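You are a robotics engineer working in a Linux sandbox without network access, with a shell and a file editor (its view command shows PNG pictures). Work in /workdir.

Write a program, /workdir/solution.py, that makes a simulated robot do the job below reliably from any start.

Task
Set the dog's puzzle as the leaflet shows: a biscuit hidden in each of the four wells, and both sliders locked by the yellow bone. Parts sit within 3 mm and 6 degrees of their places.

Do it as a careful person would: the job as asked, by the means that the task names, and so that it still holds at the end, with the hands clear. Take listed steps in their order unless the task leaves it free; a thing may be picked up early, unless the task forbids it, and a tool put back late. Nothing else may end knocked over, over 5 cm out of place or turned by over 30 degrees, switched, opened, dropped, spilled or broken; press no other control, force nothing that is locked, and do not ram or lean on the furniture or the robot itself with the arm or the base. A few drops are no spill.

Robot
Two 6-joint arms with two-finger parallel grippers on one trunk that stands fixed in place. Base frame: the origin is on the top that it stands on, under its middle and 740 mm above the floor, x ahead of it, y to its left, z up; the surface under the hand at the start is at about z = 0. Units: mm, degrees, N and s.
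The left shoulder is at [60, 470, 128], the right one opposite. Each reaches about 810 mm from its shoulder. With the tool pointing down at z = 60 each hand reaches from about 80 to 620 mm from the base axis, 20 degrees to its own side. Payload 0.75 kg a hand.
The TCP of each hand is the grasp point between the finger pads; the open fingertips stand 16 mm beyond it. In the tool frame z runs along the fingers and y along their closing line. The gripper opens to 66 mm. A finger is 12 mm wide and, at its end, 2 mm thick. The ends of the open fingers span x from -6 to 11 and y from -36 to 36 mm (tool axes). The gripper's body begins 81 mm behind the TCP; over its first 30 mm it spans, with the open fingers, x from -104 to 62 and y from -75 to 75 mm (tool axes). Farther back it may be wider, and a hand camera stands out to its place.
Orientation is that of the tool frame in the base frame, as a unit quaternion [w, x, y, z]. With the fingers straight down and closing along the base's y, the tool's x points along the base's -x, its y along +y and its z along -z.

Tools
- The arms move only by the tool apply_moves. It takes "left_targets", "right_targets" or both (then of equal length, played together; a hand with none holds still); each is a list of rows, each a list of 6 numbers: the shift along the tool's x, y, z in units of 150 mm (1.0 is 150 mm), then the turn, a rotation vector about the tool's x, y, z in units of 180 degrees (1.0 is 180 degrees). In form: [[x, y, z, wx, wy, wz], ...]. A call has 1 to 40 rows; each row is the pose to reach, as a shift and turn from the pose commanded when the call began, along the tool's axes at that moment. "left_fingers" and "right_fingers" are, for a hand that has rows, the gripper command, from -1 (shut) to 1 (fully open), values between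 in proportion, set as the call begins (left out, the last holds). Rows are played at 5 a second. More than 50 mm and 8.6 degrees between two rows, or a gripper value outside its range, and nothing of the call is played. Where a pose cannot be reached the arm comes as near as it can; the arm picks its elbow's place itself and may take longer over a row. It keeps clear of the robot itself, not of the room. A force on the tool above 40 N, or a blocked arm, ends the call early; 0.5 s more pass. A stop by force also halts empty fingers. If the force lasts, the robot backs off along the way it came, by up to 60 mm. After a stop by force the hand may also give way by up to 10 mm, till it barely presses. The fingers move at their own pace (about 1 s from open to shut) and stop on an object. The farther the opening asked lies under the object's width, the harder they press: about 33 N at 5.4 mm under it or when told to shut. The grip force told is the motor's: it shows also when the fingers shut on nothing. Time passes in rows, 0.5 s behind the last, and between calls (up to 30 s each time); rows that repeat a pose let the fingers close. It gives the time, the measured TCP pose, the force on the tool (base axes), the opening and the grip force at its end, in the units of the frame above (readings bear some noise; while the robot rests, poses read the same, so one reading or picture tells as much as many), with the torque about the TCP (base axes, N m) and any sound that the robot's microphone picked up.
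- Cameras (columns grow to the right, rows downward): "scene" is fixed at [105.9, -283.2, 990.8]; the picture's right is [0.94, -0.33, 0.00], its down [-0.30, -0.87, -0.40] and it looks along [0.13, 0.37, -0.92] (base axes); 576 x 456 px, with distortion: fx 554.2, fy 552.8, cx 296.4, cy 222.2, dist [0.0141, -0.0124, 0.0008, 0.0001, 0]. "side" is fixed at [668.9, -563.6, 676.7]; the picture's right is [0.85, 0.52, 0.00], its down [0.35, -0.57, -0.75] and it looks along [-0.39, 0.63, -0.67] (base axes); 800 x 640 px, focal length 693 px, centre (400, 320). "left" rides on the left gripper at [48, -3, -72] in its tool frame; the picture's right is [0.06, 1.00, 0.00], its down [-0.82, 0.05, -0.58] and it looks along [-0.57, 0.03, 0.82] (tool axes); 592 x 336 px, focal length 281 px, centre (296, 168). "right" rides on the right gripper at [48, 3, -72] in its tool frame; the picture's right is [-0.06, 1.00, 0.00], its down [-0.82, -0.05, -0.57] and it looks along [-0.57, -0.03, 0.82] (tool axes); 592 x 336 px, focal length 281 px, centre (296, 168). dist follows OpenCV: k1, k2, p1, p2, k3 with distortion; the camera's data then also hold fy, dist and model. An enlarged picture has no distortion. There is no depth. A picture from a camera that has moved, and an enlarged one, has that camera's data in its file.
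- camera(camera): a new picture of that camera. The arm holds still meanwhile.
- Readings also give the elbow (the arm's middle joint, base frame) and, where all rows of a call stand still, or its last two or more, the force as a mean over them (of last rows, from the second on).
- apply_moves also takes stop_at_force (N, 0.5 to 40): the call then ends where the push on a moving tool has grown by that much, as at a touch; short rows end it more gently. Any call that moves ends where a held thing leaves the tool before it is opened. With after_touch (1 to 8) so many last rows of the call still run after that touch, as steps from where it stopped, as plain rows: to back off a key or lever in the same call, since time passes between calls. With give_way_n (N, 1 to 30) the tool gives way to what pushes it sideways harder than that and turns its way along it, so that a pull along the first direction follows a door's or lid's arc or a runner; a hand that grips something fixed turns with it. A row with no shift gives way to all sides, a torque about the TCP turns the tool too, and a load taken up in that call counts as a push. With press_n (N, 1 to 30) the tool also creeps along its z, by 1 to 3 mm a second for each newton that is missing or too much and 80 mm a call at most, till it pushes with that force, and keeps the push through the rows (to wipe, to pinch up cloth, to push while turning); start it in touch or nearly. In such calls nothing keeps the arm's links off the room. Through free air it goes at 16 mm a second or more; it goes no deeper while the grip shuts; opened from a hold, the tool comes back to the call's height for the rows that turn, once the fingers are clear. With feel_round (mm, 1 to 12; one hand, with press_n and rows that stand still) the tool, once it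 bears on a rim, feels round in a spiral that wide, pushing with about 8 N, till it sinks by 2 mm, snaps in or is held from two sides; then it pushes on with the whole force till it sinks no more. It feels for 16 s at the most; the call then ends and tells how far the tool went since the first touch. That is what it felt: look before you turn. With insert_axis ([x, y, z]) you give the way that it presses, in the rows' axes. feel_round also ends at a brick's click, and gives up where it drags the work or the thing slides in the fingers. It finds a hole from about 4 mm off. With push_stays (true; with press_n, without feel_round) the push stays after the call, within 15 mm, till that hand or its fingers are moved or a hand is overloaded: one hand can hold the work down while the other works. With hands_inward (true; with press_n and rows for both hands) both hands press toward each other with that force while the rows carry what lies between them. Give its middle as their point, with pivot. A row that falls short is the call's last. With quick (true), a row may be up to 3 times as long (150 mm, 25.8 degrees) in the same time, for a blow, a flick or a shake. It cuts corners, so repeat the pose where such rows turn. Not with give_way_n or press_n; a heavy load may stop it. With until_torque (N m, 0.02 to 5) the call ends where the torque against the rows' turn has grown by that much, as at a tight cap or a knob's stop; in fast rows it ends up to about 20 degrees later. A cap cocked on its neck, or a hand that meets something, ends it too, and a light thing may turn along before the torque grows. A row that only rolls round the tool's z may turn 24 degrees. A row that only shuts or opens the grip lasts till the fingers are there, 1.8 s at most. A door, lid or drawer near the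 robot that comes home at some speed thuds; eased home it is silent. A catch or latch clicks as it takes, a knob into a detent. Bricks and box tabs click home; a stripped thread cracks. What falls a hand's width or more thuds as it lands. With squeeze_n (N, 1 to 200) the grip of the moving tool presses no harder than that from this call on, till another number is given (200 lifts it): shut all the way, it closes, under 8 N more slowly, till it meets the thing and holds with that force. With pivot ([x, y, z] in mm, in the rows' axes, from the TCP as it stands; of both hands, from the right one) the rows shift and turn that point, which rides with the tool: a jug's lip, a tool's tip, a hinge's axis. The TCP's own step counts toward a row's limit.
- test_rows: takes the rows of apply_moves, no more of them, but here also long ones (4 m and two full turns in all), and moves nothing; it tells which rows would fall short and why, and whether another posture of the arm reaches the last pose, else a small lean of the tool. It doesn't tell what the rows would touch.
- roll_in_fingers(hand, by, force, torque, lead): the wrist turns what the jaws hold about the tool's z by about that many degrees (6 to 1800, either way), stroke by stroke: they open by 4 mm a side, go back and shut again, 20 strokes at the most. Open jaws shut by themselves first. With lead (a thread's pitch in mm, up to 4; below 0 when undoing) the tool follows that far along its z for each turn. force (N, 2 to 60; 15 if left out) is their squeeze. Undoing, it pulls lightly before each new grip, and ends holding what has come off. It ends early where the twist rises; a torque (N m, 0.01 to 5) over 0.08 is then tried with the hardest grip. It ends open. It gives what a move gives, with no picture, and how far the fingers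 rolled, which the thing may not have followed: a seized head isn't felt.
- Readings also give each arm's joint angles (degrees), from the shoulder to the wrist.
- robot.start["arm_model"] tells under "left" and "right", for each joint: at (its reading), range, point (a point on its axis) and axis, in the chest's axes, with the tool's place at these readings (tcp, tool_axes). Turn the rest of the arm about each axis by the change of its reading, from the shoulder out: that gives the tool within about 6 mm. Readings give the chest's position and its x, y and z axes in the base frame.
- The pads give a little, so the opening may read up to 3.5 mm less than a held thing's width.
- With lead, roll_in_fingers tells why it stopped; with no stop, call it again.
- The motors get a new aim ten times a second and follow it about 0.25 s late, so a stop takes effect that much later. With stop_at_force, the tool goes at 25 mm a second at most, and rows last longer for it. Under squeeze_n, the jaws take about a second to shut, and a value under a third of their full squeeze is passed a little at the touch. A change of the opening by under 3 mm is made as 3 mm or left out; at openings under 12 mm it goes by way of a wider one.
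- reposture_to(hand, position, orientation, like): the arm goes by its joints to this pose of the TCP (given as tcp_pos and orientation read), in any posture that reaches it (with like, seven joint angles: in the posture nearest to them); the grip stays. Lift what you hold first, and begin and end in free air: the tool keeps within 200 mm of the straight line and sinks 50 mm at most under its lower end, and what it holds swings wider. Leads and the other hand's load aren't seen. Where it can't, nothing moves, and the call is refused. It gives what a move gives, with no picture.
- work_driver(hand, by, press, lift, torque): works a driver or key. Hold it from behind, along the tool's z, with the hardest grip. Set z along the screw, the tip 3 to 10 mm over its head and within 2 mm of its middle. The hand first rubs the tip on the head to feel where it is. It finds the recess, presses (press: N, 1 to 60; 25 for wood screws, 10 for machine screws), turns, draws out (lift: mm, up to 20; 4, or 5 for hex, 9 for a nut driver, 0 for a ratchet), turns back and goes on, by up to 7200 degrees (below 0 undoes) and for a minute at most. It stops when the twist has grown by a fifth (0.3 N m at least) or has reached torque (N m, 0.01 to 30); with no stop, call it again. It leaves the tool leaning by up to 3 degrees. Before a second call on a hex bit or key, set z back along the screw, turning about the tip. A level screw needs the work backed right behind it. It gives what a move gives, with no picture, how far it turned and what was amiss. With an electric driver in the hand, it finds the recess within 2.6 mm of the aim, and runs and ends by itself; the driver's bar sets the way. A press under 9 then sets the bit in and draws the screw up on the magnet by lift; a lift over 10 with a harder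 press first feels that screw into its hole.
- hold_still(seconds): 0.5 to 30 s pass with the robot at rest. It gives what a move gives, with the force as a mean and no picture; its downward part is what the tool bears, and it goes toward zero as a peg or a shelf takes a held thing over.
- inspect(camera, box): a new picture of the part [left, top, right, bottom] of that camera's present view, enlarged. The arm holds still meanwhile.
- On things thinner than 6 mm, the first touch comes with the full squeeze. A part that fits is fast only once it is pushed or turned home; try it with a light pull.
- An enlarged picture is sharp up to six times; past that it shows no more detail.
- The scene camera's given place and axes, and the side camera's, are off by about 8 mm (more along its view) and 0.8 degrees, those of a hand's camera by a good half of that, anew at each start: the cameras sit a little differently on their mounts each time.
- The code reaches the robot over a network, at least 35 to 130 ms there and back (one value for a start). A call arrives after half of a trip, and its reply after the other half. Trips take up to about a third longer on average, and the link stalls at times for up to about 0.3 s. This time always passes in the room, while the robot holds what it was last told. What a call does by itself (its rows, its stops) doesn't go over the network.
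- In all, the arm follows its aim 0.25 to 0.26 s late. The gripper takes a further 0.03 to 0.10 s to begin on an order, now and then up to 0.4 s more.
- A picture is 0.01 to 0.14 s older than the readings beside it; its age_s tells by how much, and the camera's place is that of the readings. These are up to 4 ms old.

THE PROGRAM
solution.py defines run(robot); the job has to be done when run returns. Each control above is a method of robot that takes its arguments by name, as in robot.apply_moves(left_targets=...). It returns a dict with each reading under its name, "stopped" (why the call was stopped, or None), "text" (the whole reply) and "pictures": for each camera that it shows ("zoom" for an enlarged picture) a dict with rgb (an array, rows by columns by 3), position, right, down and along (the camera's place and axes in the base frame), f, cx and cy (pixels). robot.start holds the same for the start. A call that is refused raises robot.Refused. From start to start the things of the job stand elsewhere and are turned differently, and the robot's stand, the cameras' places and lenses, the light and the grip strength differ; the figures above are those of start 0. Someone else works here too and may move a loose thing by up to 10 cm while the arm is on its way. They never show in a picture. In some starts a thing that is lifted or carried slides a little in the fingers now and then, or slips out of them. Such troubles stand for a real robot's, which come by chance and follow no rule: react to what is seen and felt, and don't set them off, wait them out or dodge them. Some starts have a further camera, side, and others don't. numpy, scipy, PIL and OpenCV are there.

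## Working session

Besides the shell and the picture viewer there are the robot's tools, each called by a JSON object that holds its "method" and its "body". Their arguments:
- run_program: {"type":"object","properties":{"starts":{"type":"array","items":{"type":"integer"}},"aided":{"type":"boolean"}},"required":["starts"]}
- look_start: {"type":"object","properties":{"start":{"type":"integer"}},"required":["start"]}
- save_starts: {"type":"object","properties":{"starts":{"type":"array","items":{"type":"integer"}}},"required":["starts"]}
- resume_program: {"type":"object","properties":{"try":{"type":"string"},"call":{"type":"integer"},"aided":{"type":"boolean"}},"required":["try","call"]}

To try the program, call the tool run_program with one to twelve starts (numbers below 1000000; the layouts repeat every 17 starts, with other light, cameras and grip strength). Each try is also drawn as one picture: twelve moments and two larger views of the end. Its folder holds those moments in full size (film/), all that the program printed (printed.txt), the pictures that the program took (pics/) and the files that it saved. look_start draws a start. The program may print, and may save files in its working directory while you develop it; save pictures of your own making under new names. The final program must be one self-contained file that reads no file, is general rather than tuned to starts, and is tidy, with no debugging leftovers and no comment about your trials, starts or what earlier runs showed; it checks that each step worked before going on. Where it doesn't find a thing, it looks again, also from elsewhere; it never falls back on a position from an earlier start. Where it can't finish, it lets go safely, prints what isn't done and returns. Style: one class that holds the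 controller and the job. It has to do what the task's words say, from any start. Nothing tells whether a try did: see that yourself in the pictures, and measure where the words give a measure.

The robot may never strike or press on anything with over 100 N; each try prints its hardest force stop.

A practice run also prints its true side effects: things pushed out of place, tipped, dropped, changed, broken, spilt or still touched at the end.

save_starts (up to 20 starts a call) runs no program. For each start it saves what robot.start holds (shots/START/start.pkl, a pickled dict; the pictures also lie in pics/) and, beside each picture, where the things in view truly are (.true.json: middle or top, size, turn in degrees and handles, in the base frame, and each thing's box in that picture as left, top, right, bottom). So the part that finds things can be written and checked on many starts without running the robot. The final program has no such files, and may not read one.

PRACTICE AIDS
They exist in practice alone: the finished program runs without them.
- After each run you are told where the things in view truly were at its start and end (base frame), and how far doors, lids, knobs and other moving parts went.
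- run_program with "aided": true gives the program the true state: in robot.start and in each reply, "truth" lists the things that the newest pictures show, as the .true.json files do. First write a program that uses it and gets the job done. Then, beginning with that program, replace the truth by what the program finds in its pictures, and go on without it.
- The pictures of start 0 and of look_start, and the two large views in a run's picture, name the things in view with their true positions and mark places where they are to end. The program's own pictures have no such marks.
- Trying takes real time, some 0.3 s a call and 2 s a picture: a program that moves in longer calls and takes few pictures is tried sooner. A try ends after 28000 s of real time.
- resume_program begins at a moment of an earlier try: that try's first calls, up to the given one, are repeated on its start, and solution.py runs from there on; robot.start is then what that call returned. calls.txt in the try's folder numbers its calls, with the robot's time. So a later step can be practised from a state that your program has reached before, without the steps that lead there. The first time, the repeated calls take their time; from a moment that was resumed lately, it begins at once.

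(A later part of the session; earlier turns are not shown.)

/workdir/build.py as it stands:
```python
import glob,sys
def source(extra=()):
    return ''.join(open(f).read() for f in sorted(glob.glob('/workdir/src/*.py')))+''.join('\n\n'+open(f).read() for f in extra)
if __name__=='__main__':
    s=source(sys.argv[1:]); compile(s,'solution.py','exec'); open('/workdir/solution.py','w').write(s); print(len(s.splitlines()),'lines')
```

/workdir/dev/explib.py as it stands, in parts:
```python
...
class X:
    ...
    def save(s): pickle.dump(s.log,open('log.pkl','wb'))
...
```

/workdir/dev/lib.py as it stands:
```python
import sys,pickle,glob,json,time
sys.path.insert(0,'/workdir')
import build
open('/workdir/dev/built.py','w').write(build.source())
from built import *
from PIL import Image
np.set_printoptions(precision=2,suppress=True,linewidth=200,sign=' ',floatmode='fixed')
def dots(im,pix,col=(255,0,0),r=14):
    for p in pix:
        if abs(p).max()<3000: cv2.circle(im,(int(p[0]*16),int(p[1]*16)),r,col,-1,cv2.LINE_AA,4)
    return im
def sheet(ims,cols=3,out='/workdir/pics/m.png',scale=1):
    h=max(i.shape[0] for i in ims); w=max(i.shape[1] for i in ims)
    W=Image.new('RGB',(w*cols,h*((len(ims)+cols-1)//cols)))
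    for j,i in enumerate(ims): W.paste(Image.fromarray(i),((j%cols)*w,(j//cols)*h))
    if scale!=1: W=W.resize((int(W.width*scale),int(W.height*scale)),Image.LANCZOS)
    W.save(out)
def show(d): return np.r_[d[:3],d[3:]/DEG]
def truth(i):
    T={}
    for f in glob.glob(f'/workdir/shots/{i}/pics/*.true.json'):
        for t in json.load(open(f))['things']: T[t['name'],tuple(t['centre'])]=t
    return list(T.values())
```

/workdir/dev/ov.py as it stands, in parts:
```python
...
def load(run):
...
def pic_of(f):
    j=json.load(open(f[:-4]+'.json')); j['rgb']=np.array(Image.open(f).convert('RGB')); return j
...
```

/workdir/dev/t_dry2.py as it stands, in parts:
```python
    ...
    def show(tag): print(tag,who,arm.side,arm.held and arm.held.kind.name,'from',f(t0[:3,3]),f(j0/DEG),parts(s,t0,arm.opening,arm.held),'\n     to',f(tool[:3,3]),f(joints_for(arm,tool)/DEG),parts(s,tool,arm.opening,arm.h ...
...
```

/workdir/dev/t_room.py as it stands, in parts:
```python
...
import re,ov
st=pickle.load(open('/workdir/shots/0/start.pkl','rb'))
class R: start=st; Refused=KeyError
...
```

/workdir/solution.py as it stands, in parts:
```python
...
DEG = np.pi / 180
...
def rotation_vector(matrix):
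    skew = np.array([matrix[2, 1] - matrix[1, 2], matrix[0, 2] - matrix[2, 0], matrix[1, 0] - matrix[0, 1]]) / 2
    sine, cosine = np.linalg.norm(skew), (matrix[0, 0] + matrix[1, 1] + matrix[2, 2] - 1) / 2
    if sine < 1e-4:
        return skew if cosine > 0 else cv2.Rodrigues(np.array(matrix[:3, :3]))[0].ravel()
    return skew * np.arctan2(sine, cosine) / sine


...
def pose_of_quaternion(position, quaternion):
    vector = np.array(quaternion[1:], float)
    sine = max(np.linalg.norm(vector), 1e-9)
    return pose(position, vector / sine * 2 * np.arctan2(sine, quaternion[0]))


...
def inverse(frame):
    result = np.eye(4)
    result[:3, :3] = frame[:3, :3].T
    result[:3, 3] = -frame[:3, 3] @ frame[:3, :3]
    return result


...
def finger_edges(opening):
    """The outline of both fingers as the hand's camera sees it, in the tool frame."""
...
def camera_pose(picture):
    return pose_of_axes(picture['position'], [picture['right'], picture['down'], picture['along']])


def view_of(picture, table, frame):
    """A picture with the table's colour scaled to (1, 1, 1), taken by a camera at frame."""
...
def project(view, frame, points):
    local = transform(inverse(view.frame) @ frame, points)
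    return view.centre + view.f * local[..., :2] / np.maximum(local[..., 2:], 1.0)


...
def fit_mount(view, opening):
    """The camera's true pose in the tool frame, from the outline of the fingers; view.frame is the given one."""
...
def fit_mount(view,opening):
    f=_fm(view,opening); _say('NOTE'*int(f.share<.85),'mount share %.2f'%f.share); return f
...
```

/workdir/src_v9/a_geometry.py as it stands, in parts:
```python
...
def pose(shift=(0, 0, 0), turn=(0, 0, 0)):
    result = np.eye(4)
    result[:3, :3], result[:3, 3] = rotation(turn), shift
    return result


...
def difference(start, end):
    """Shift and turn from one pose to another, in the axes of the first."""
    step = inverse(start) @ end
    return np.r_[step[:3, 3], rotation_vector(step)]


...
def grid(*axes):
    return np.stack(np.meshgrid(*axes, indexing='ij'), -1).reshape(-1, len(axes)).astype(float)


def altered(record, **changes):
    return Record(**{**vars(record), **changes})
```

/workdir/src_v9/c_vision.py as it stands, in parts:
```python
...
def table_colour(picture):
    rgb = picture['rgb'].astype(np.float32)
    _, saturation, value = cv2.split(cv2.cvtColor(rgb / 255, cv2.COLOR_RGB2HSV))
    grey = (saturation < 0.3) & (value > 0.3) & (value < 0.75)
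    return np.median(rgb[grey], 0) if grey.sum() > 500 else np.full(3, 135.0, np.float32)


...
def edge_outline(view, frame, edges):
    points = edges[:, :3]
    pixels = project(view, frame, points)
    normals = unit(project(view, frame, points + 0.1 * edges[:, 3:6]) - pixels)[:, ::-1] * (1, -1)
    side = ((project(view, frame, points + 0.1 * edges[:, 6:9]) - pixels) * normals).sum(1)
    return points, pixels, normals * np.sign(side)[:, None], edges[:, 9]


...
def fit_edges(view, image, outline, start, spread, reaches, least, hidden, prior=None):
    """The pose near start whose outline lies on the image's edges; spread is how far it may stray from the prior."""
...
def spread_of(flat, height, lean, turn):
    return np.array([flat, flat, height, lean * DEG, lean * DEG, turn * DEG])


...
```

```bash
cd /workdir && head -75 runs/034_start96/trace.txt | cut -c1-330; grep -h "CAL\|mount" runs/034_start97/trace.txt runs/033_start9[0-3]/trace.txt
```

```text
   1    3.2       travel 36 miss [-2.9 -1.4 3.9] low 251 stretch 0.64
   4    5.2  mount share 0.89
   5    9.3       travel 36 miss [1.6 -2.4 3.0] low 250 stretch 0.64
   8   11.2 NOTE mount share 0.75
   9   12.9       travel 36 miss [1.6 -1.1 1.0] low 248 stretch 0.64
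  12   14.8  mount share 1.00
  13   16.1       travel 36 miss [0.2 1.4 -2.5] low 244 stretch 0.64
  14   17.7       travel 36 miss [0.6 -0.5 0.2] low 247 stretch 0.64
  16   17.7 SURVEY board [280.0 28.9 -120.1] leaflet [458.0 12.0 -87.0 1.3] ['bi[192 249]', 'bi[82 186]', 'bi[114 256]', 'bi[191 386]', 'sl[337 236]', 'sl[381 -325]', 'bo[248 -218]', 'ro[389 -163]', 'sq[359 320]']
  17   27.5       travel 36 miss [-0.2 -0.5 -6.0] low 141 stretch 0.89
  18   27.5   sighting left share 0.99 n 501
  19   31.1       travel 36 miss [0.1 1.6 -9.1] low 179 stretch 0.80
  20   31.1   sighting left share 1.00 n 487
  21   34.8       travel 36 miss [1.8 -0.8 1.2] low 148 stretch 0.91
  22   34.8   sighting left share 0.99 n 434
  23   39.7       travel 36 miss [-0.8 -0.3 8.1] low 255 stretch 0.64
  24   44.1       travel 36 miss [-5.7 -1.9 -6.9] low 144 stretch 0.92
  25   44.1   sighting right share 1.00 n 321
  26   48.1       travel 36 miss [-0.2 -2.3 -2.8] low 185 stretch 0.84
  27   48.1   sighting right share 0.96 n 406
  28   52.1       travel 36 miss [-1.5 -1.2 -2.7] low 146 stretch 0.93
  29   52.1   sighting right share 0.98 n 432
  29   52.1 CAL left [3.2 -0.4 -0.1 -6.4 0.9 2.7] [3.0 -1.0 -0.5 0.2 -0.0 0.0]
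  29   52.1 CAL right [-1.3 0.1 -0.3 1.1 1.8 -4.8] [-0.2 -0.2 -0.1 -0.0 -0.0 0.0]
  30   59.0       travel 36 miss [1.7 -1.4 5.1] low 252 stretch 0.64
  32   59.0 SURVEY board [273.7 17.2 -119.6] leaflet [455.0 9.0 -88.0 1.3] ['bi[184 236]', 'bi[75 172]', 'bi[106 242]', 'bi[182 373]', 'sl[329 225]', 'sl[378 -336]', 'bo[244 -230]', 'ro[390 -181]', 'sq[351 309]']
  32   59.0 PLAN biscuit left [184 236] -> [-56 -40]  yaw 300 lean 0 cost 1.3
  34   67.6       travel 36 miss [-1.0 4.0 -0.6] low 81 stretch 0.49
  36   69.6       travel 16 miss [-0.4 3.6 0.3] low 26 stretch 0.48
  37   69.6       fit biscuit share 0.81 n 55 match 0.97 seen 0.91 [0.3 -1.2 -1.7 -0.0 -0.0 -0.0]
  39   72.2     settle None 1 calls miss [-1.1 0.5 0.8] [-0.3 -0.2 -0.1]
  40   74.0       glide 7 miss [0.3 -0.4 1.0] stretch 0.47
  41   74.0       fit biscuit share 0.78 n 51 match 0.98 seen 0.89 [-0.5 -0.3 -1.9 -0.1 0.0 -0.0]
  41   74.0     settle None 0 calls miss [0.2 -0.4 1.0] [-0.3 0.0 0.2]
  43   80.3 SETBACK in pick : the fingers missed the biscuit 
  45   83.1       glide 18 miss [2.2 1.3 -0.7] stretch 0.51
  45   83.1 PLAN biscuit left [81 176] -> [-56 -40]  yaw 15 lean 0 cost 1.7
  47   89.1       travel 36 miss [-1.2 0.1 -3.2] low 77 stretch 0.57
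  49   91.1       travel 16 miss [-0.8 0.5 1.5] low 27 stretch 0.52
  50   91.1       fit biscuit share 1.00 n 120 match 0.98 seen 1.00 [-0.4 -0.9 -2.5 -0.1 -0.1 0.0]
  51   92.1     settle None 0 calls miss [0.4 1.5 0.7] [-0.2 0.1 -0.1]
  52   93.8       glide 7 miss [0.0 0.0 2.7] stretch 0.51
  53   93.8       fit biscuit share 1.00 n 118 match 0.98 seen 0.99 [-0.5 -0.4 -2.5 -0.0 -0.0 -0.0]
  59  100.7 STOPPED stopped in row 3 (left hand): the force on the tool passed its limit at 43 N (the readings are from after the stop); the commanded pose is now the measured one | t: 100.7 / left_tcp_pos: [83.4, 176.1, 20.5] / left_orientation: [-0.038, -0.175, 0.984, -0.022] / left_ft_force: [0.7, -0.2, 7.3] / left_moment: [0
  59  100.7 SETBACK in follow : the left hand was stopped: stopped in row 3 (left hand): the force on the tool passed its limit at 43 N (the readings are from after the stop); the commanded pose is now the measured one 
  61  103.4       glide 18 miss [0.0 -2.6 -3.5] stretch 0.54
  62  104.2 NOTE restated; lead [0.1 0.2 -0.1 0.1 -0.2 0.1] moved [1.5 -1.6 1.6 0.4 0.3 0.0]
  62  104.2 PLAN biscuit left [77 177] -> [-56 -40]  yaw 0 lean 0 cost 1.7
  64  107.5       travel 36 miss [-1.2 0.3 -2.8] low 76 stretch 0.56
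  66  109.5       travel 16 miss [-1.0 0.4 -10.7] low 15 stretch 0.52
  67  109.5       fit biscuit share 1.00 n 87 match 0.98 seen 0.98 [-0.4 -1.0 -1.9 0.0 -0.0 -0.0]
  69  111.7       glide 10 miss [-1.6 -1.0 0.2] stretch 0.52
  69  111.7     settle None 1 calls miss [-1.6 -1.0 0.2] [0.2 0.2 -0.0]
  70  113.5       glide 7 miss [0.8 -0.8 2.1] stretch 0.51
  71  113.5       fit biscuit share 1.00 n 63 match 0.99 seen 0.95 [-0.2 0.0 -2.1 0.0 -0.0 -0.0]
  73  116.3 STOPPED stopped in row 3 (left hand): the force on the tool passed its limit at 43 N (the readings are from after the stop); the commanded pose is now the measured one | t: 116.3 / left_tcp_pos: [84.0, 173.6, 19.8] / left_orientation: [-0.036, -0.044, 0.998, -0.014] / left_ft_force: [0.0, -5.0, 2.3] / left_moment: [0
  73  116.3 SETBACK in follow : the left hand was stopped: stopped in row 3 (left hand): the force on the tool passed its limit at 43 N (the readings are from after the stop); the commanded pose is now the measured one 
  75  119.4       glide 18 miss [-0.4 -1.5 2.0] stretch 0.55
  76  120.2 NOTE restated; lead [0.1 0.1 -0.1 0.0 -0.0 0.2] moved [0.4 -0.9 0.4 0.4 0.2 -0.1]
  76  120.2 PLAN biscuit left [187 241] -> [-56 -40]  yaw 285 lean 0 cost 2.2
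  78  126.2       travel 36 miss [-1.9 2.4 -2.8] low 77 stretch 0.49
  80  128.1       travel 16 miss [-0.7 -1.7 -6.4] low 19 stretch 0.48
  81  128.1       fit biscuit share 0.84 n 61 match 0.97 seen 0.93 [-0.4 -1.9 -2.4 -0.0 0.0 -0.0]
  82  129.2     settle None 0 calls miss [0.3 -0.6 -5.9] [0.1 0.2 -0.1]
  83  130.7       glide 7 miss [-0.2 -0.8 1.6] stretch 0.47
  84  130.7       fit biscuit share 0.65 n 47 match 0.98 seen 0.92 [-0.0 -0.1 -2.3 -0.1 -0.0 0.0]
  89  136.6 STOPPED stopped in row 3 (left hand): the force on the tool passed its limit at 43 N (the readings are from after the stop); the commanded pose is now the measured one | t: 136.6 / left_tcp_pos: [192.6, 229.6, 19.1] / left_orientation: [-0.002, 0.574, 0.818, -0.041] / left_ft_force: [0.3, -0.7, 5.7] / left_moment: [-
  89  136.6 SETBACK in follow : the left hand was stopped: stopped in row 3 (left hand): the force on the tool passed its limit at 43 N (the readings are from after the stop); the commanded pose is now the measured one 
  91  139.3       glide 18 miss [-1.5 0.0 0.8] stretch 0.51
  92  140.1 NOTE restated; lead [-0.1 -0.3 0.0 -0.1 -0.2 0.5] moved [-0.9 0.5 0.4 0.0 -0.2 -0.1]
  92  140.1 PLAN biscuit left [189 237] -> [56 -40]  yaw 285 lean 0 cost 2.5
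  94  143.1       travel 36 miss [-0.6 4.8 -3.3] low 76 stretch 0.50
  96  144.9       travel 16 miss [0.6 -2.2 -4.5] low 21 stretch 0.48
  97  144.9       fit biscuit share 0.87 n 65 match 0.97 seen 0.94 [-0.0 -2.1 -2.6 -0.0 0.0 -0.0]
  98  146.0     settle None 0 calls miss [0.2 0.1 -4.6] [-0.3 0.3 1.3]
   4    5.0  mount share 0.98
   8   10.8 NOTE mount share 0.81
  12   14.5  mount share 1.00
  29   51.6 CAL left [0.1 0.0 0.0 -0.1 -1.6 1.6] [0.8 -0.1 0.0 0.2 0.0 -0.0]
  29   51.6 CAL right [0.9 -0.1 -0.1 -1.4 -0.7 -3.9] [0.7 0.2 -0.1 -0.2 -0.0 0.0]
   4    5.5  mount share 1.00
   8   11.6  mount share 0.89
  25   48.2 CAL left [-0.6 -0.2 -0.0 1.9 -0.6 0.0] [0.8 -0.1 -0.0 0.3 0.0 0.0]
  25   48.2 CAL right [2.4 -0.1 -0.1 -3.8 1.7 -0.3] [1.8 -0.0 -0.0 -0.1 0.2 0.0]
   4    6.0  mount share 0.99
   8   11.4 NOTE mount share 0.84
  12   15.1  mount share 1.00
  29   52.0 CAL left [1.3 0.3 0.3 -3.4 -0.7 1.5] [0.7 -0.0 0.0 0.2 0.1 -0.0]
  29   52.0 CAL right [0.4 -0.2 -0.0 -1.9 -0.3 -0.9] [1.7 0.1 -0.0 -0.1 0.0 0.0]
   4    6.2  mount share 1.00
   8   11.5  mount share 0.88
  25   47.2 CAL left [-0.6 -0.1 -0.0 1.5 -0.9 -1.1] [1.0 -0.3 -0.0 0.4 -0.0 0.0]
  25   47.2 CAL right [0.6 -0.2 -0.0 -0.3 0.1 -0.9] [0.7 0.2 -0.1 -0.3 0.2 0.0]
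   4    5.5  mount share 1.00
   8   11.1  mount share 0.99
  25   46.5 CAL left [2.1 0.1 -0.1 -4.0 -1.8 -1.5] [0.8 0.1 0.1 0.1 -0.0 0.0]
  25   46.5 CAL right [-1.3 0.3 -0.3 2.1 -1.4 -0.5] [0.9 -0.3 0.0 -0.0 -0.2 0.0]
```

View /workdir/runs/034_start96/film.png

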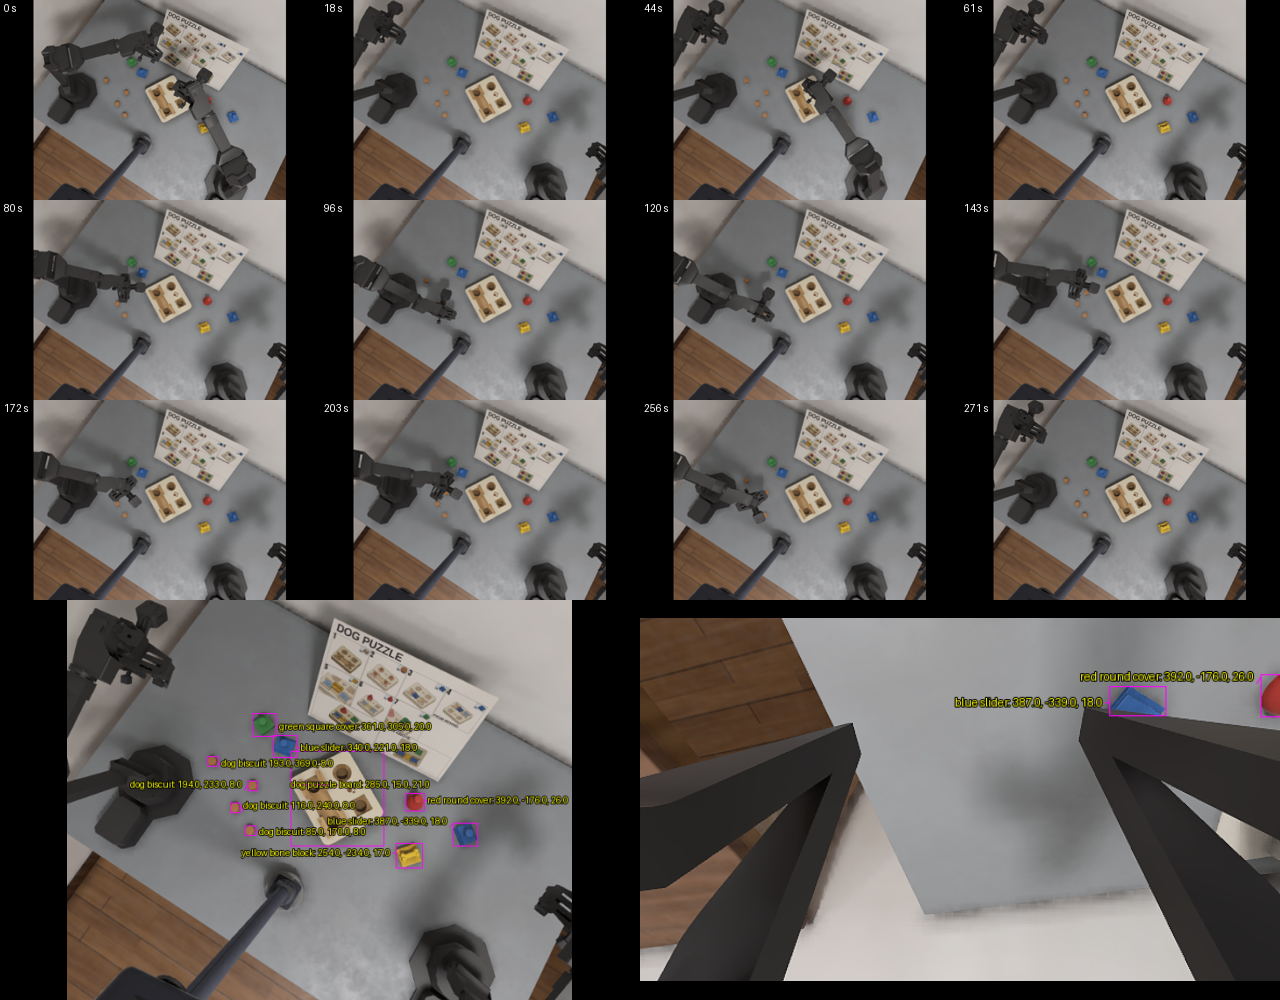

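```bash
cd /workdir && grep -n "def fit_mount" -A22 src/c_vision.py; grep -n "def fit_edges" -A75 src/c_vision.py | head -130; ls runs/034_start96/pics | head -12; sed -n 1,12p runs/034_start96/calls.txt | cut -c1-150
```

```text
152:def fit_mount(view, opening):
153-    """The camera's true pose in the tool frame, from the outline of the fingers; view.frame is the given one."""
154-    edges = finger_edges(opening)
155-    fits = [fit_edges(view, view.rgb, lambda frame: edge_outline(view, frame, edges), pose(view.frame[:3, :3] @ shift),
156-                      spread_of(8, 8, 0.6, 0.6), (24, 16, 12, 9, 7, 5, 3, 2, 2), 0.06, view.hidden, pose())
157-            for shift in grid((0,), (-6, 0, 6), (-8, 0, 8))]
158-    return max(fits, key=lambda fit: fit.count)
159-
160-
161-# ---------------------------------------------------------------- the board
162-
163-def in_sight(view, board, points):
164-    """Which points of the board's frame the board itself doesn't hide."""
165-    ways = unit(transform(inverse(board), view.frame[:3, 3]) - points)
166-    rays = points[:, None] + ways[:, None] * np.arange(1.5, 45, 1.5)[:, None]
167-    return (board_height(rays[..., 0], rays[..., 1]) < rays[..., 2]).all(1)
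168-
169-
170-def fit_board(view, start, spread, reaches):
171-    edges = BOARD_EDGES[in_sight(view, start, BOARD_EDGES[:, :3])]
172-    coloured = (view.saturation > 0.35) & ((view.hue < 14) | (view.hue > 60))
173-    return fit_edges(view, view.rgb, lambda frame: edge_outline(view, frame, edges), start, spread, reaches, 0.03,
174-                     grown(robot_pixels(view) | coloured, 2))
120:def fit_edges(view, image, outline, start, spread, reaches, least, hidden, prior=None):
121-    """The pose near start whose outline lies on the image's edges; spread is how far it may stray from the prior."""
122-    frame, prior, firmness = start, start if prior is None else prior, np.diag(1 / np.square(spread))
123-    fit = Record(pose=start, share=0.0, count=0, doubt=np.diag(np.square(spread)))
124-    for reach in reaches:
125-        points, pixels, normals, polar = outline(frame)
126-        seen = sample(hidden, pixels, 1) == 0 if len(points) else np.zeros(0, bool)
127-        if seen.sum() < 8:
128-            return fit
129-        points, pixels, normals, polar = points[seen], pixels[seen], normals[seen], polar[seen]
130-        offsets, found = edge_offsets(image, pixels, normals, reach, polar, least)
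131-        goals = pixels + normals * offsets[:, None]
132-        for _ in range(3):
133-            relative = inverse(view.frame) @ frame
134-            local = transform(relative, points)
135-            flat = local[:, :2] / local[:, 2:]
136-            misses = ((goals - view.centre - view.f * flat) * normals).sum(1)
137-            pull = (np.c_[normals, -(normals * flat).sum(1)] * view.f / local[:, 2:]) @ relative[:3, :3]
138-            jacobian = np.c_[pull, np.cross(points, pull)]
139-            weighted = jacobian.T * found / (1 + (misses / max(0.6, reach / 4)) ** 2)
140-            doubt = np.linalg.inv(weighted @ jacobian + firmness)
141-            step = doubt @ (weighted @ misses + firmness @ difference(frame, prior))
142-            frame = frame @ pose(step[:3], step[3:])
143-        agree = found & (abs(misses) < 1.2)
144-        fit = Record(pose=frame, share=agree.mean(), count=agree.sum(), doubt=doubt)
145-    return fit
146-
147-
148-def spread_of(flat, height, lean, turn):
149-    return np.array([flat, flat, height, lean * DEG, lean * DEG, turn * DEG])
150-
151-
152-def fit_mount(view, opening):
153-    """The camera's true pose in the tool frame, from the outline of the fingers; view.frame is the given one."""
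154-    edges = finger_edges(opening)
155-    fits = [fit_edges(view, view.rgb, lambda frame: edge_outline(view, frame, edges), pose(view.frame[:3, :3] @ shift),
156-                      spread_of(8, 8, 0.6, 0.6), (24, 16, 12, 9, 7, 5, 3, 2, 2), 0.06, view.hidden, pose())
157-            for shift in grid((0,), (-6, 0, 6), (-8, 0, 8))]
158-    return max(fits, key=lambda fit: fit.count)
159-
160-
161-# ---------------------------------------------------------------- the board
162-
163-def in_sight(view, board, points):
164-    """Which points of the board's frame the board itself doesn't hide."""
165-    ways = unit(transform(inverse(board), view.frame[:3, 3]) - points)
166-    rays = points[:, None] + ways[:, None] * np.arange(1.5, 45, 1.5)[:, None]
167-    return (board_height(rays[..., 0], rays[..., 1]) < rays[..., 2]).all(1)
168-
169-
170-def fit_board(view, start, spread, reaches):
171-    edges = BOARD_EDGES[in_sight(view, start, BOARD_EDGES[:, :3])]
172-    coloured = (view.saturation > 0.35) & ((view.hue < 14) | (view.hue > 60))
173-    return fit_edges(view, view.rgb, lambda frame: edge_outline(view, frame, edges), start, spread, reaches, 0.03,
174-                     grown(robot_pixels(view) | coloured, 2))
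175-
176-
177-def board_guesses(view, middle, span, count=3):
178-    """The likeliest poses of the board within span of middle, from its pattern of cream and wood seen from above."""
179-    cell, half = 3.0, 50
180-    steps = np.arange(-half - int(span / cell), half + int(span / cell) + 1) * cell
181-    ground = np.c_[grid(steps, steps) + middle[:2], np.full(len(steps) ** 2, BOARD_TOP)]
182-    pixels = project(view, pose(), ground).reshape(len(steps), len(steps), 2)
183-    warmth = 1 - view.rgb[..., 2] / np.maximum(view.rgb[..., 0], 0.05)
184-    plain = (view.saturation < 0.3) & (view.value > 0.6)
185-    cream = plain * np.clip((warmth - 0.04) / 0.06, 0, 1) * np.clip((view.value - 0.85) / 0.3, 0, 1)
186-    layers = np.dstack([cream, wood_mask(view), plain - cream]) * (robot_pixels(view) == 0)[..., None]
187-    plan = sample(layers.astype(np.float32), pixels)
188-    local = np.c_[grid(*[np.arange(-half, half + 1) * cell] * 2), np.zeros((2 * half + 1) ** 2)]
189-    found = []
190-    for yaw in np.arange(0, 360, 6) * DEG:
191-        x, y, _ = (local @ rotation(Z * yaw)).T
192-        height, rim = board_height(x, y), (abs(x) < 123) & (abs(y) < 110)
193-        pattern = np.select([height[:, None] == BOARD_TOP, height[:, None] > 0, rim[:, None]],
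194-                            [(1, -1.5, -1), (-1.5, 2, -1.5), (-2, -0.2, 0.3)], 0.0)
195-        score = cv2.matchTemplate(plan, pattern.reshape(2 * half + 1, -1, 3).astype(np.float32), cv2.TM_CCORR)
000_left.json
000_left.png
000_right.json
000_right.png
000_scene.json
000_scene.png
000_side.json
000_side.png
005_left.json
005_left.png
010_right.json
010_right.png
1 3.2 s apply_moves
2 4.0 s apply_moves
3 5.2 s apply_moves
4 5.2 s camera
5 9.3 s apply_moves
6 10.0 s apply_moves
7 11.2 s apply_moves
8 11.2 s camera
9 12.9 s apply_moves
10 13.7 s apply_moves
11 14.8 s apply_moves
12 14.9 s camera
```

```bash
cd /workdir/dev && cat ov.py | head -60; cat t_mount3.py
```

```text
from lib import *
KIND={k.name:k for k in KINDS}
def load(run):
    d=f'/workdir/runs/{run}'; L=pickle.load(open(d+'/looks.pkl','rb'))
    files=sorted(glob.glob(d+'/pics/*_left.png')+glob.glob(d+'/pics/*_right.png'))
    out={}
    calls=[l.split() for l in open(d+'/calls.txt')]
    allp=sorted(f for f in glob.glob(d+'/pics/*.png') if not f.split('/')[-1].startswith('000'))
    cams=[int(c[0]) for c in calls if c[-1]=='camera']
    m=dict(zip(cams,allp))
    for t in open(d+'/trace.txt'):
        if 'restated' in t and 'moved [0.0 0.0 0.0 0.0 0.0 0.0]' in t and run<'025':
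            r=int(t.split()[0]); m={c+(c>=r):f for c,f in m.items()}
    for l in L:
        if l['call'] in m: l['file']=m[l['call']]; out[l['call']]=l
    return out,m
def pic_of(f):
    j=json.load(open(f[:-4]+'.json')); j['rgb']=np.array(Image.open(f).convert('RGB')); return j
def view_at(l):
    j=pic_of(l['file']); v=view_of(j,l['table'],l['frame']); v.hidden=silhouette(v,l['tool'],[finger_solid(l['opening'],s) for s in (1,-1)]); return v,j['rgb']
def draw(l):
    v,im=view_at(l); im=im.copy()
    if l['board'] is not None: dots(im,project(v,l['board'],BOARD_EDGES[in_sight(v,l['board'],BOARD_EDGES[:,:3]),:3]),(255,0,255),10)
    things=[(n,p,(0,255,255)) for n,p in l['loose']]+[(n,l['board']@p,(0,0,0)) for n,p in l['placed']]
    if l['held']: things.append((l['held'][0],l['tool']@l['held'][1],(255,255,255)))
    for n,p,c in things:
        if transform(inverse(v.frame),p[:3,3])[2]>30: dots(im,solid_outline(v,p,KIND[n].solids)[1],c,11)
    cv2.putText(im,str(l['call']),(5,20),0,0.6,(255,0,0),2)
    return im
if __name__=='__main__':
    ims=[]
    for a in sys.argv[1:]:
        if 'start' in a: L,m=load(a)
        else: ims.append(draw(L[int(a)]))
    sheet(ims,3,scale=0.85 if len(ims)>2 else 1)
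from lib import *
ims=[]
for i,h in ((0,'left'),(10,'left'),(16,'left'),(5,'left')):
    s=pickle.load(open(f'shots/{i}/start.pkl','rb'))
    p=s['pictures'][h]; tool=pose_of_quaternion(s[h+'_tcp_pos'],s[h+'_orientation']); nom=inverse(tool)@camera_pose(p)
    v=view_of(p,table_colour(p),nom); t=time.time(); f=fit_mount(v,s[h+'_width']); m=inverse(f.pose)@nom
    pix=project(v,f.pose,finger_edges(s[h+'_width'])[:,:3]); o=(pix[61]-(110,25)).astype(int)
    im=cv2.resize(p['rgb'][o[1]:o[1]+80,o[0]:o[0]+130],None,fx=6,fy=6,interpolation=cv2.INTER_CUBIC); im=np.clip(im*1.5,0,255).astype(np.uint8)
    ims.append(dots(im,(pix-o+.5)*6-.5,r=24))
sheet(ims,2)
```

```bash
cd /workdir/dev && cat lib.py | head -30; cat > t_mount4.py <<'E'
from ov import *
import solution as S
s=pickle.load(open('/workdir/shots/11/start.pkl','rb')); p=s['pictures']['left']
nom=inverse(pose_of_quaternion(s['left_tcp_pos'],s['left_orientation']))@camera_pose(p)
L,m=load('034_start96'); l=L[18]
print('used mount',np.round((inverse(l['tool'])@l['frame'])[:3,3],1),'nominal-ish',nom[:3,3].round(1))
ims=[]
for f in ['000_left','005_left']+[L[c]['file'].split('/')[-1][:-4] for c in (18,33 if 33 in L else 35)]:
    p=pic_of(f'/workdir/runs/034_start96/pics/{f}.png'); v=view_of(p,l['table'],nom); fit=fit_mount(v,66.1)
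    print(f,'share %.2f'%fit.share,fit.count,(inverse(fit.pose)@nom)[:3,3].round(1),(rotation_vector(fit.pose)/DEG).round(2))
    ims.append(dots(np.clip(p['rgb']*1.4,0,255).astype(np.uint8),project(v,fit.pose,finger_edges(66.1)[:,:3]),(255,0,255),10))
sheet(ims,2)
E
python3 t_mount4.py
```

```text
import sys,pickle,glob,json,time
sys.path.insert(0,'/workdir')
import build
open('/workdir/dev/built.py','w').write(build.source())
from built import *
from PIL import Image
np.set_printoptions(precision=2,suppress=True,linewidth=200,sign=' ',floatmode='fixed')
def dots(im,pix,col=(255,0,0),r=14):
    for p in pix:
        if abs(p).max()<3000: cv2.circle(im,(int(p[0]*16),int(p[1]*16)),r,col,-1,cv2.LINE_AA,4)
    return im
def sheet(ims,cols=3,out='/workdir/pics/m.png',scale=1):
    h=max(i.shape[0] for i in ims); w=max(i.shape[1] for i in ims)
    W=Image.new('RGB',(w*cols,h*((len(ims)+cols-1)//cols)))
    for j,i in enumerate(ims): W.paste(Image.fromarray(i),((j%cols)*w,(j//cols)*h))
    if scale!=1: W=W.resize((int(W.width*scale),int(W.height*scale)),Image.LANCZOS)
    W.save(out)
def show(d): return np.r_[d[:3],d[3:]/DEG]
def truth(i):
    T={}
    for f in glob.glob(f'/workdir/shots/{i}/pics/*.true.json'):
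        for t in json.load(open(f))['things']: T[t['name'],tuple(t['centre'])]=t
    return list(T.values())
used mount [ 40.50  -5.60 -62.30] nominal-ish [ 47.20  -2.60 -72.00]
000_left share 0.97 118 [ 42.80 -10.40 -70.40] [ 0.18  0.18 -0.08]
005_left share 1.00 122 [ 42.90 -10.60 -70.30] [ 0.22  0.26 -0.02]
022_left share 0.92 112 [ 40.40  -5.50 -62.50] [-0.03  0.03 -1.38]
044_left share 1.00 122 [ 43.00 -10.50 -70.30] [ 0.21  0.30 -0.05]
```

```bash
cd /workdir/dev && cat > t_mount4.py <<'E'
from ov import *
s=pickle.load(open('/workdir/shots/11/start.pkl','rb')); p=s['pictures']['left']
nom=inverse(pose_of_quaternion(s['left_tcp_pos'],s['left_orientation']))@camera_pose(p)
L,m=load('034_start96'); l=L[18]; used=inverse(l['tool'])@l['frame']
p=pic_of('/workdir/runs/034_start96/pics/005_left.png'); v=view_of(p,l['table'],nom); fit=fit_mount(v,66.1)
im=cv2.resize(np.clip(p['rgb']*1.6,0,255).astype(np.uint8),None,fx=2,fy=2,interpolation=cv2.INTER_CUBIC)
E=finger_edges(66.1)[:,:3]
dots(im,project(v,fit.pose,E)*2+.5,(0,255,0),20); dots(im,project(altered(v,frame=used),pose(),E)*2+.5,(255,0,255),20); dots(im,project(v,pose(),E)*2+.5,(255,255,0),14)
sheet([im],1)
E
python3 t_mount4.py; sed -n 95,119p ../src/c_vision.py
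```

```text
    """Points on the outline of a union of convex solids, with normals that point into it."""
    hulls = []
    for solid in solids:
        pixels = project(view, frame, solid)
        ring = cv2.convexHull(pixels.astype(np.float32), returnPoints=False)[:, 0]
        sides = np.roll(pixels[ring], -1, 0) - pixels[ring]
        hulls.append((solid[ring], pixels[ring], np.linalg.norm(sides, axis=1), unit(sides)[:, ::-1] * (-1, 1)))
    spacing = max(2.0, max(hull[2].sum() for hull in hulls) / 160)
    points, normals = [], []
    for corners, _, lengths, inward in hulls:
        run = np.r_[0, np.cumsum(lengths)]
        at = np.arange(spacing / 2, run[-1], spacing)
        side = np.searchsorted(run, at, 'right') - 1
        share = ((at - run[side]) / lengths[side])[:, None]
        ring = corners[side] * (1 - share) + np.roll(corners, -1, 0)[side] * share
        pixels, free = project(view, frame, ring), np.ones(len(ring), bool)
        for other, outline, _, other_inward in hulls:
            if other is not corners:
                free &= ((pixels[:, None] - outline) * other_inward).sum(2).min(1) < -0.3
        points.append(ring[free])
        normals.append(inward[side][free])
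    points = np.vstack(points)
    return points, project(view, frame, points), np.vstack(normals), np.ones(len(points))
```

View /workdir/pics/m.png

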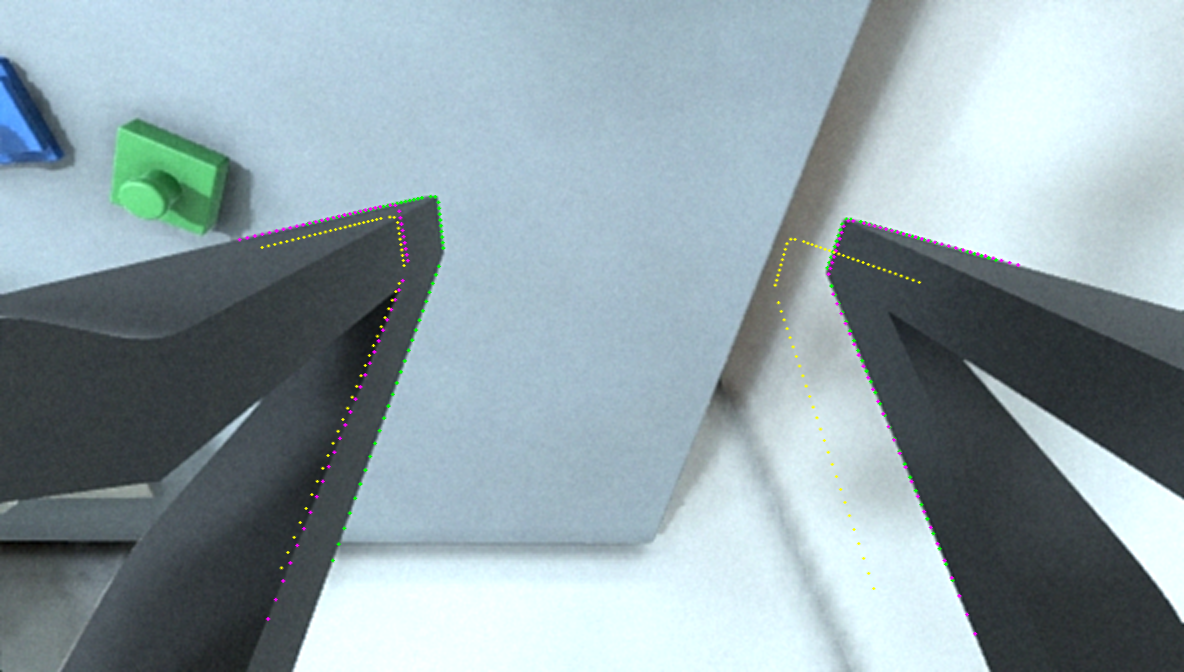

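```bash
cd /workdir/dev && grep -n "def edge_offsets" -A22 ../src/c_vision.py; cat > t_mount5.py <<'E'
from ov import *
s=pickle.load(open('/workdir/shots/0/start.pkl','rb'))
NOM={h:inverse(pose_of_quaternion(s[h+'_tcp_pos'],s[h+'_orientation']))@camera_pose(s['pictures'][h]) for h in ('left','right')}
def fm(view,opening,starts,least,reaches=(24,16,12,9,7,5,3,2,2)):
    edges=finger_edges(opening)
    return max((fit_edges(view,view.rgb,lambda frame:edge_outline(view,frame,edges),pose(view.frame[:3,:3]@shift),spread_of(8,8,0.6,0.6),reaches,least,view.hidden,pose()) for shift in starts),key=lambda f:f.count)
if __name__=='__main__':
    cases=[]; seen=set()
    for d in sorted(glob.glob('/workdir/runs/0[23]*_start*')):
        n=d.split('_')[-1]
        if n in seen or int(d.split('/')[-1][:3])<23: continue
        fs=sorted(f for f in glob.glob(d+'/pics/*.png') if not f.split('/')[-1].startswith('000'))
        first=[]
        for f in fs:
            if 'scene' in f or 'side' in f: break
            first.append(f)
        if len(first)<2 or len(first)>6: continue
        seen.add(n)
        for h in ('left','right'):
            table=table_colour(pic_of(f'{d}/pics/000_{h}.png')); mine=[f for f in first if h in f]
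            if not mine: continue
            fits=[fm(view_of(pic_of(f),table,NOM[h]),66.05,grid((-7,0,7),(-8,0,8),(-9,0,9)),0.12) for f in mine+[f'{d}/pics/000_{h}.png']]
            best=max(fits,key=lambda f:f.count); cases.append(dict(d=d,h=h,files=mine,table=table,mount=inverse(best.pose)@NOM[h],shares=[f.share for f in fits],spread=max(np.linalg.norm(f.pose[:3,3]-best.pose[:3,3]) for f in fits)))
    pickle.dump(cases,open('mounts.pkl','wb'))
    D=np.array([show(difference(NOM[c['h']],c['mount'])) for c in cases]); print(len(cases),'mean',D.mean(0),'sd',D.std(0),'max',abs(D).max(0))
    for c in cases:
        if max(c['shares'])<0.97 or c['spread']>1.5: print(c['d'][14:],c['h'],np.array(c['shares']),'%.1f'%c['spread'])
E
timeout 560 python3 t_mount5.py
```

```text
70:def edge_offsets(image, pixels, normals, reach, polar, least):
71-    """How far along each normal the nearest strong edge lies, and whether there is one."""
72-    steps = np.arange(-reach - 1, reach + 1.01, 0.5)
73-    line = pixels[:, None] + normals[:, None] * steps[:, None]
74-    aside = (normals[:, ::-1] * (1.2, -1.2))[:, None]
75-    profile = sum(sample(image, line + side * aside, np.nan) for side in (-1, 0, 1)) / 3
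76-    slope = np.nan_to_num(profile[:, 2:] - profile[:, :-2]).reshape(len(pixels), len(steps) - 2, -1)
77-    strength = np.linalg.norm(slope, axis=2) * (slope.sum(2) * np.reshape(polar, (-1, 1)) >= 0)
78-    before, middle, after = strength[:, :-2], strength[:, 1:-1], strength[:, 2:]
79-    score = middle * (middle >= before) * (middle >= after) * np.exp(-0.8 * (steps[2:-2] / reach) ** 2)
80-    rows, best = np.arange(len(pixels)), score.argmax(1)
81-    a, b, c = before[rows, best], middle[rows, best], after[rows, best]
82-    fine = np.clip(0.5 * (a - c) / np.minimum(a - 2 * b + c, -1e-6), -1, 1)
83-    return steps[2:-2][best] + 0.5 * fine, (score.max(1) > 0) & (b > least)
84-
85-
86-def edge_outline(view, frame, edges):
87-    points = edges[:, :3]
88-    pixels = project(view, frame, points)
89-    normals = unit(project(view, frame, points + 0.1 * edges[:, 3:6]) - pixels)[:, ::-1] * (1, -1)
90-    side = ((project(view, frame, points + 0.1 * edges[:, 6:9]) - pixels) * normals).sum(1)
91-    return points, pixels, normals * np.sign(side)[:, None], edges[:, 9]
92-
176 mean [-0.52  0.47  0.51 -0.12  0.08  0.04] sd [ 2.96  2.74  5.21  0.23  0.33  0.31] max [  8.58   7.35  14.24   0.61   0.72   0.86]
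023_start43 left [ 1.00  0.75] 5.2
023_start51 left [ 0.96  0.93] 0.1
023_start51 right [ 0.95  0.92] 0.1
023_start52 left [ 0.92  0.97] 0.0
023_start56 left [ 0.96  0.94] 0.0
023_start60 right [ 0.94  0.97] 0.1
024_start3 left [ 0.95  0.97] 0.0
024_start7 right [ 0.93  0.93] 0.0
025_start63 left [ 0.92  0.93] 0.1
025_start68 right [ 0.75  0.98  0.93] 1.9
025_start70 left [ 0.92  0.95] 0.0
026_start75 left [ 0.76  0.89] 0.1
026_start80 left [ 0.93  0.89] 0.0
028_start1004 left [ 0.91  0.92] 0.1
028_start1005 left [ 0.94  0.92] 0.2
028_start1010 left [ 0.97  0.91] 0.0
033_start88 left [ 0.97  0.97] 0.1
033_start90 left [ 0.97  0.93] 0.0
033_start92 left [ 0.97  0.93] 0.1
033_start92 right [ 0.87  0.92] 0.0
034_start104 left [ 0.93  0.94] 0.2
034_start111 right [ 0.95  0.91] 0.0
```

```bash
cd /workdir/dev && cat > t_mount6.py <<'E'
from t_mount5 import *
from multiprocessing import Pool
cases=pickle.load(open('mounts.pkl','rb'))
V={'old':(grid((0,),(-6,0,6),(-8,0,8)),0.06),'old.12':(grid((0,),(-6,0,6),(-8,0,8)),0.12),
   '27 .06':(grid((-6,0,6),(-6,0,6),(-10,0,10)),0.06),'27 .09':(grid((-6,0,6),(-6,0,6),(-10,0,10)),0.09),
   '45 .09':(grid((-7,0,7),(-7,0,7),(-14,-7,0,7,14)),0.09)}
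def job(i):
    c=cases[i]; rng=np.random.default_rng(i); out=[]; v=view_of(pic_of(c['files'][0]),c['table'],pose())
    for k in range(3):
        v.frame=c['mount']@pose(1.5*rng.normal(size=3)*(3,3,5.2),rng.normal(size=3)*0.35*DEG); row=[]
        for n,(starts,least) in V.items():
            f=fm(v,66.05,starts,least); m=inverse(f.pose)@v.frame; row.append((np.linalg.norm(m[:3,3]-c['mount'][:3,3]),f.share,f.count))
        out.append(row)
    return out
if __name__=='__main__':
    with Pool(2) as p: R=np.array(p.map(job,range(len(cases)))).reshape(-1,len(V),3)
    np.save('mount6.npy',R)
    for j,n in enumerate(V):
        e,s,c=R[:,j].T; bad=e>2.5
        print(n,'wrong',bad.sum(),'of',len(e),'their shares',np.sort(s[bad])[::-1][:8],'| right with share<.85 %d <.9 %d <.95 %d'%tuple(((s<t)&~bad).sum() for t in (.85,.9,.95)))
E
export OMP_NUM_THREADS=1 OPENBLAS_NUM_THREADS=1; time timeout 570 python3 t_mount6.py
```

```text
old wrong 27 of 528 their shares [ 0.86  0.84  0.84  0.84  0.84  0.83  0.82  0.80] | right with share<.85 39 <.9 59 <.95 86
old.12 wrong 15 of 528 their shares [ 0.82  0.79  0.75  0.75  0.75  0.75  0.75  0.70] | right with share<.85 60 <.9 85 <.95 163
27 .06 wrong 15 of 528 their shares [ 0.87  0.87  0.86  0.85  0.84  0.84  0.84  0.83] | right with share<.85 40 <.9 63 <.95 90
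27 .09 wrong 9 of 528 their shares [ 0.80  0.79  0.78  0.77  0.77  0.76  0.74  0.69] | right with share<.85 51 <.9 75 <.95 117
45 .09 wrong 8 of 528 their shares [ 0.80  0.79  0.77  0.77  0.76  0.75  0.75  0.70] | right with share<.85 52 <.9 76 <.95 116
real	4m27.468s
user	8m48.522s
sys	0m0.483s
```

```bash
cd /workdir/dev && cat > t_mount7.py <<'E'
from t_mount5 import *
from multiprocessing import Pool
cases=pickle.load(open('mounts.pkl','rb'))
G9,G27=grid((0,),(-6,0,6),(-8,0,8)),grid((-6,0,6),(-6,0,6),(-10,0,10))
V={'9 .1':(G9,0.1),'9 .14':(G9,0.14),'27 .1':(G27,0.1),'27 .14':(G27,0.14)}
def job(i):
    c=cases[i]; rng=np.random.default_rng(i); out=[]
    ps=[pic_of(f) for f in c['files']+[f"{c['d']}/pics/000_{c['h']}.png"]]
    v=view_of({**ps[0],'rgb':np.max([p['rgb'] for p in ps],0)},c['table'],pose())
    for k in range(3):
        v.frame=c['mount']@pose(1.5*rng.normal(size=3)*(3,3,5.2),rng.normal(size=3)*0.35*DEG); row=[]
        for n,(starts,least) in V.items():
            f=fm(v,66.05,starts,least); m=inverse(f.pose)@v.frame; row.append((np.linalg.norm(m[:3,3]-c['mount'][:3,3]),f.share,f.count))
        out.append(row)
    return out
if __name__=='__main__':
    with Pool(2) as p: R=np.array(p.map(job,range(len(cases)))).reshape(-1,len(V),3)
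    for j,n in enumerate(V):
        e,s,c=R[:,j].T; bad=e>2.5
        print(n,'wrong',bad.sum(),'of',len(e),'their shares',np.sort(s[bad])[::-1][:8],'| right with share<.85 %d <.9 %d <.95 %d'%tuple(((s<t)&~bad).sum() for t in (.85,.9,.95)),'median err %.2f p99 %.2f'%(np.median(e),np.percentile(e[~bad],99)))
E
export OMP_NUM_THREADS=1 OPENBLAS_NUM_THREADS=1; time timeout 570 python3 t_mount7.py
```

```text
9 .1 wrong 13 of 528 their shares [ 0.90  0.83  0.80  0.80  0.79  0.75  0.56  0.55] | right with share<.85 3 <.9 4 <.95 4 median err 0.13 p99 0.38
9 .14 wrong 10 of 528 their shares [ 0.84  0.78  0.75  0.73  0.70  0.57  0.45  0.44] | right with share<.85 2 <.9 2 <.95 2 median err 0.13 p99 0.35
27 .1 wrong 1 of 528 their shares [ 0.79] | right with share<.85 0 <.9 0 <.95 0 median err 0.13 p99 0.35
27 .14 wrong 0 of 528 their shares [] | right with share<.85 0 <.9 0 <.95 0 median err 0.13 p99 0.35
real	2m45.529s
user	5m27.201s
sys	0m0.675s
```

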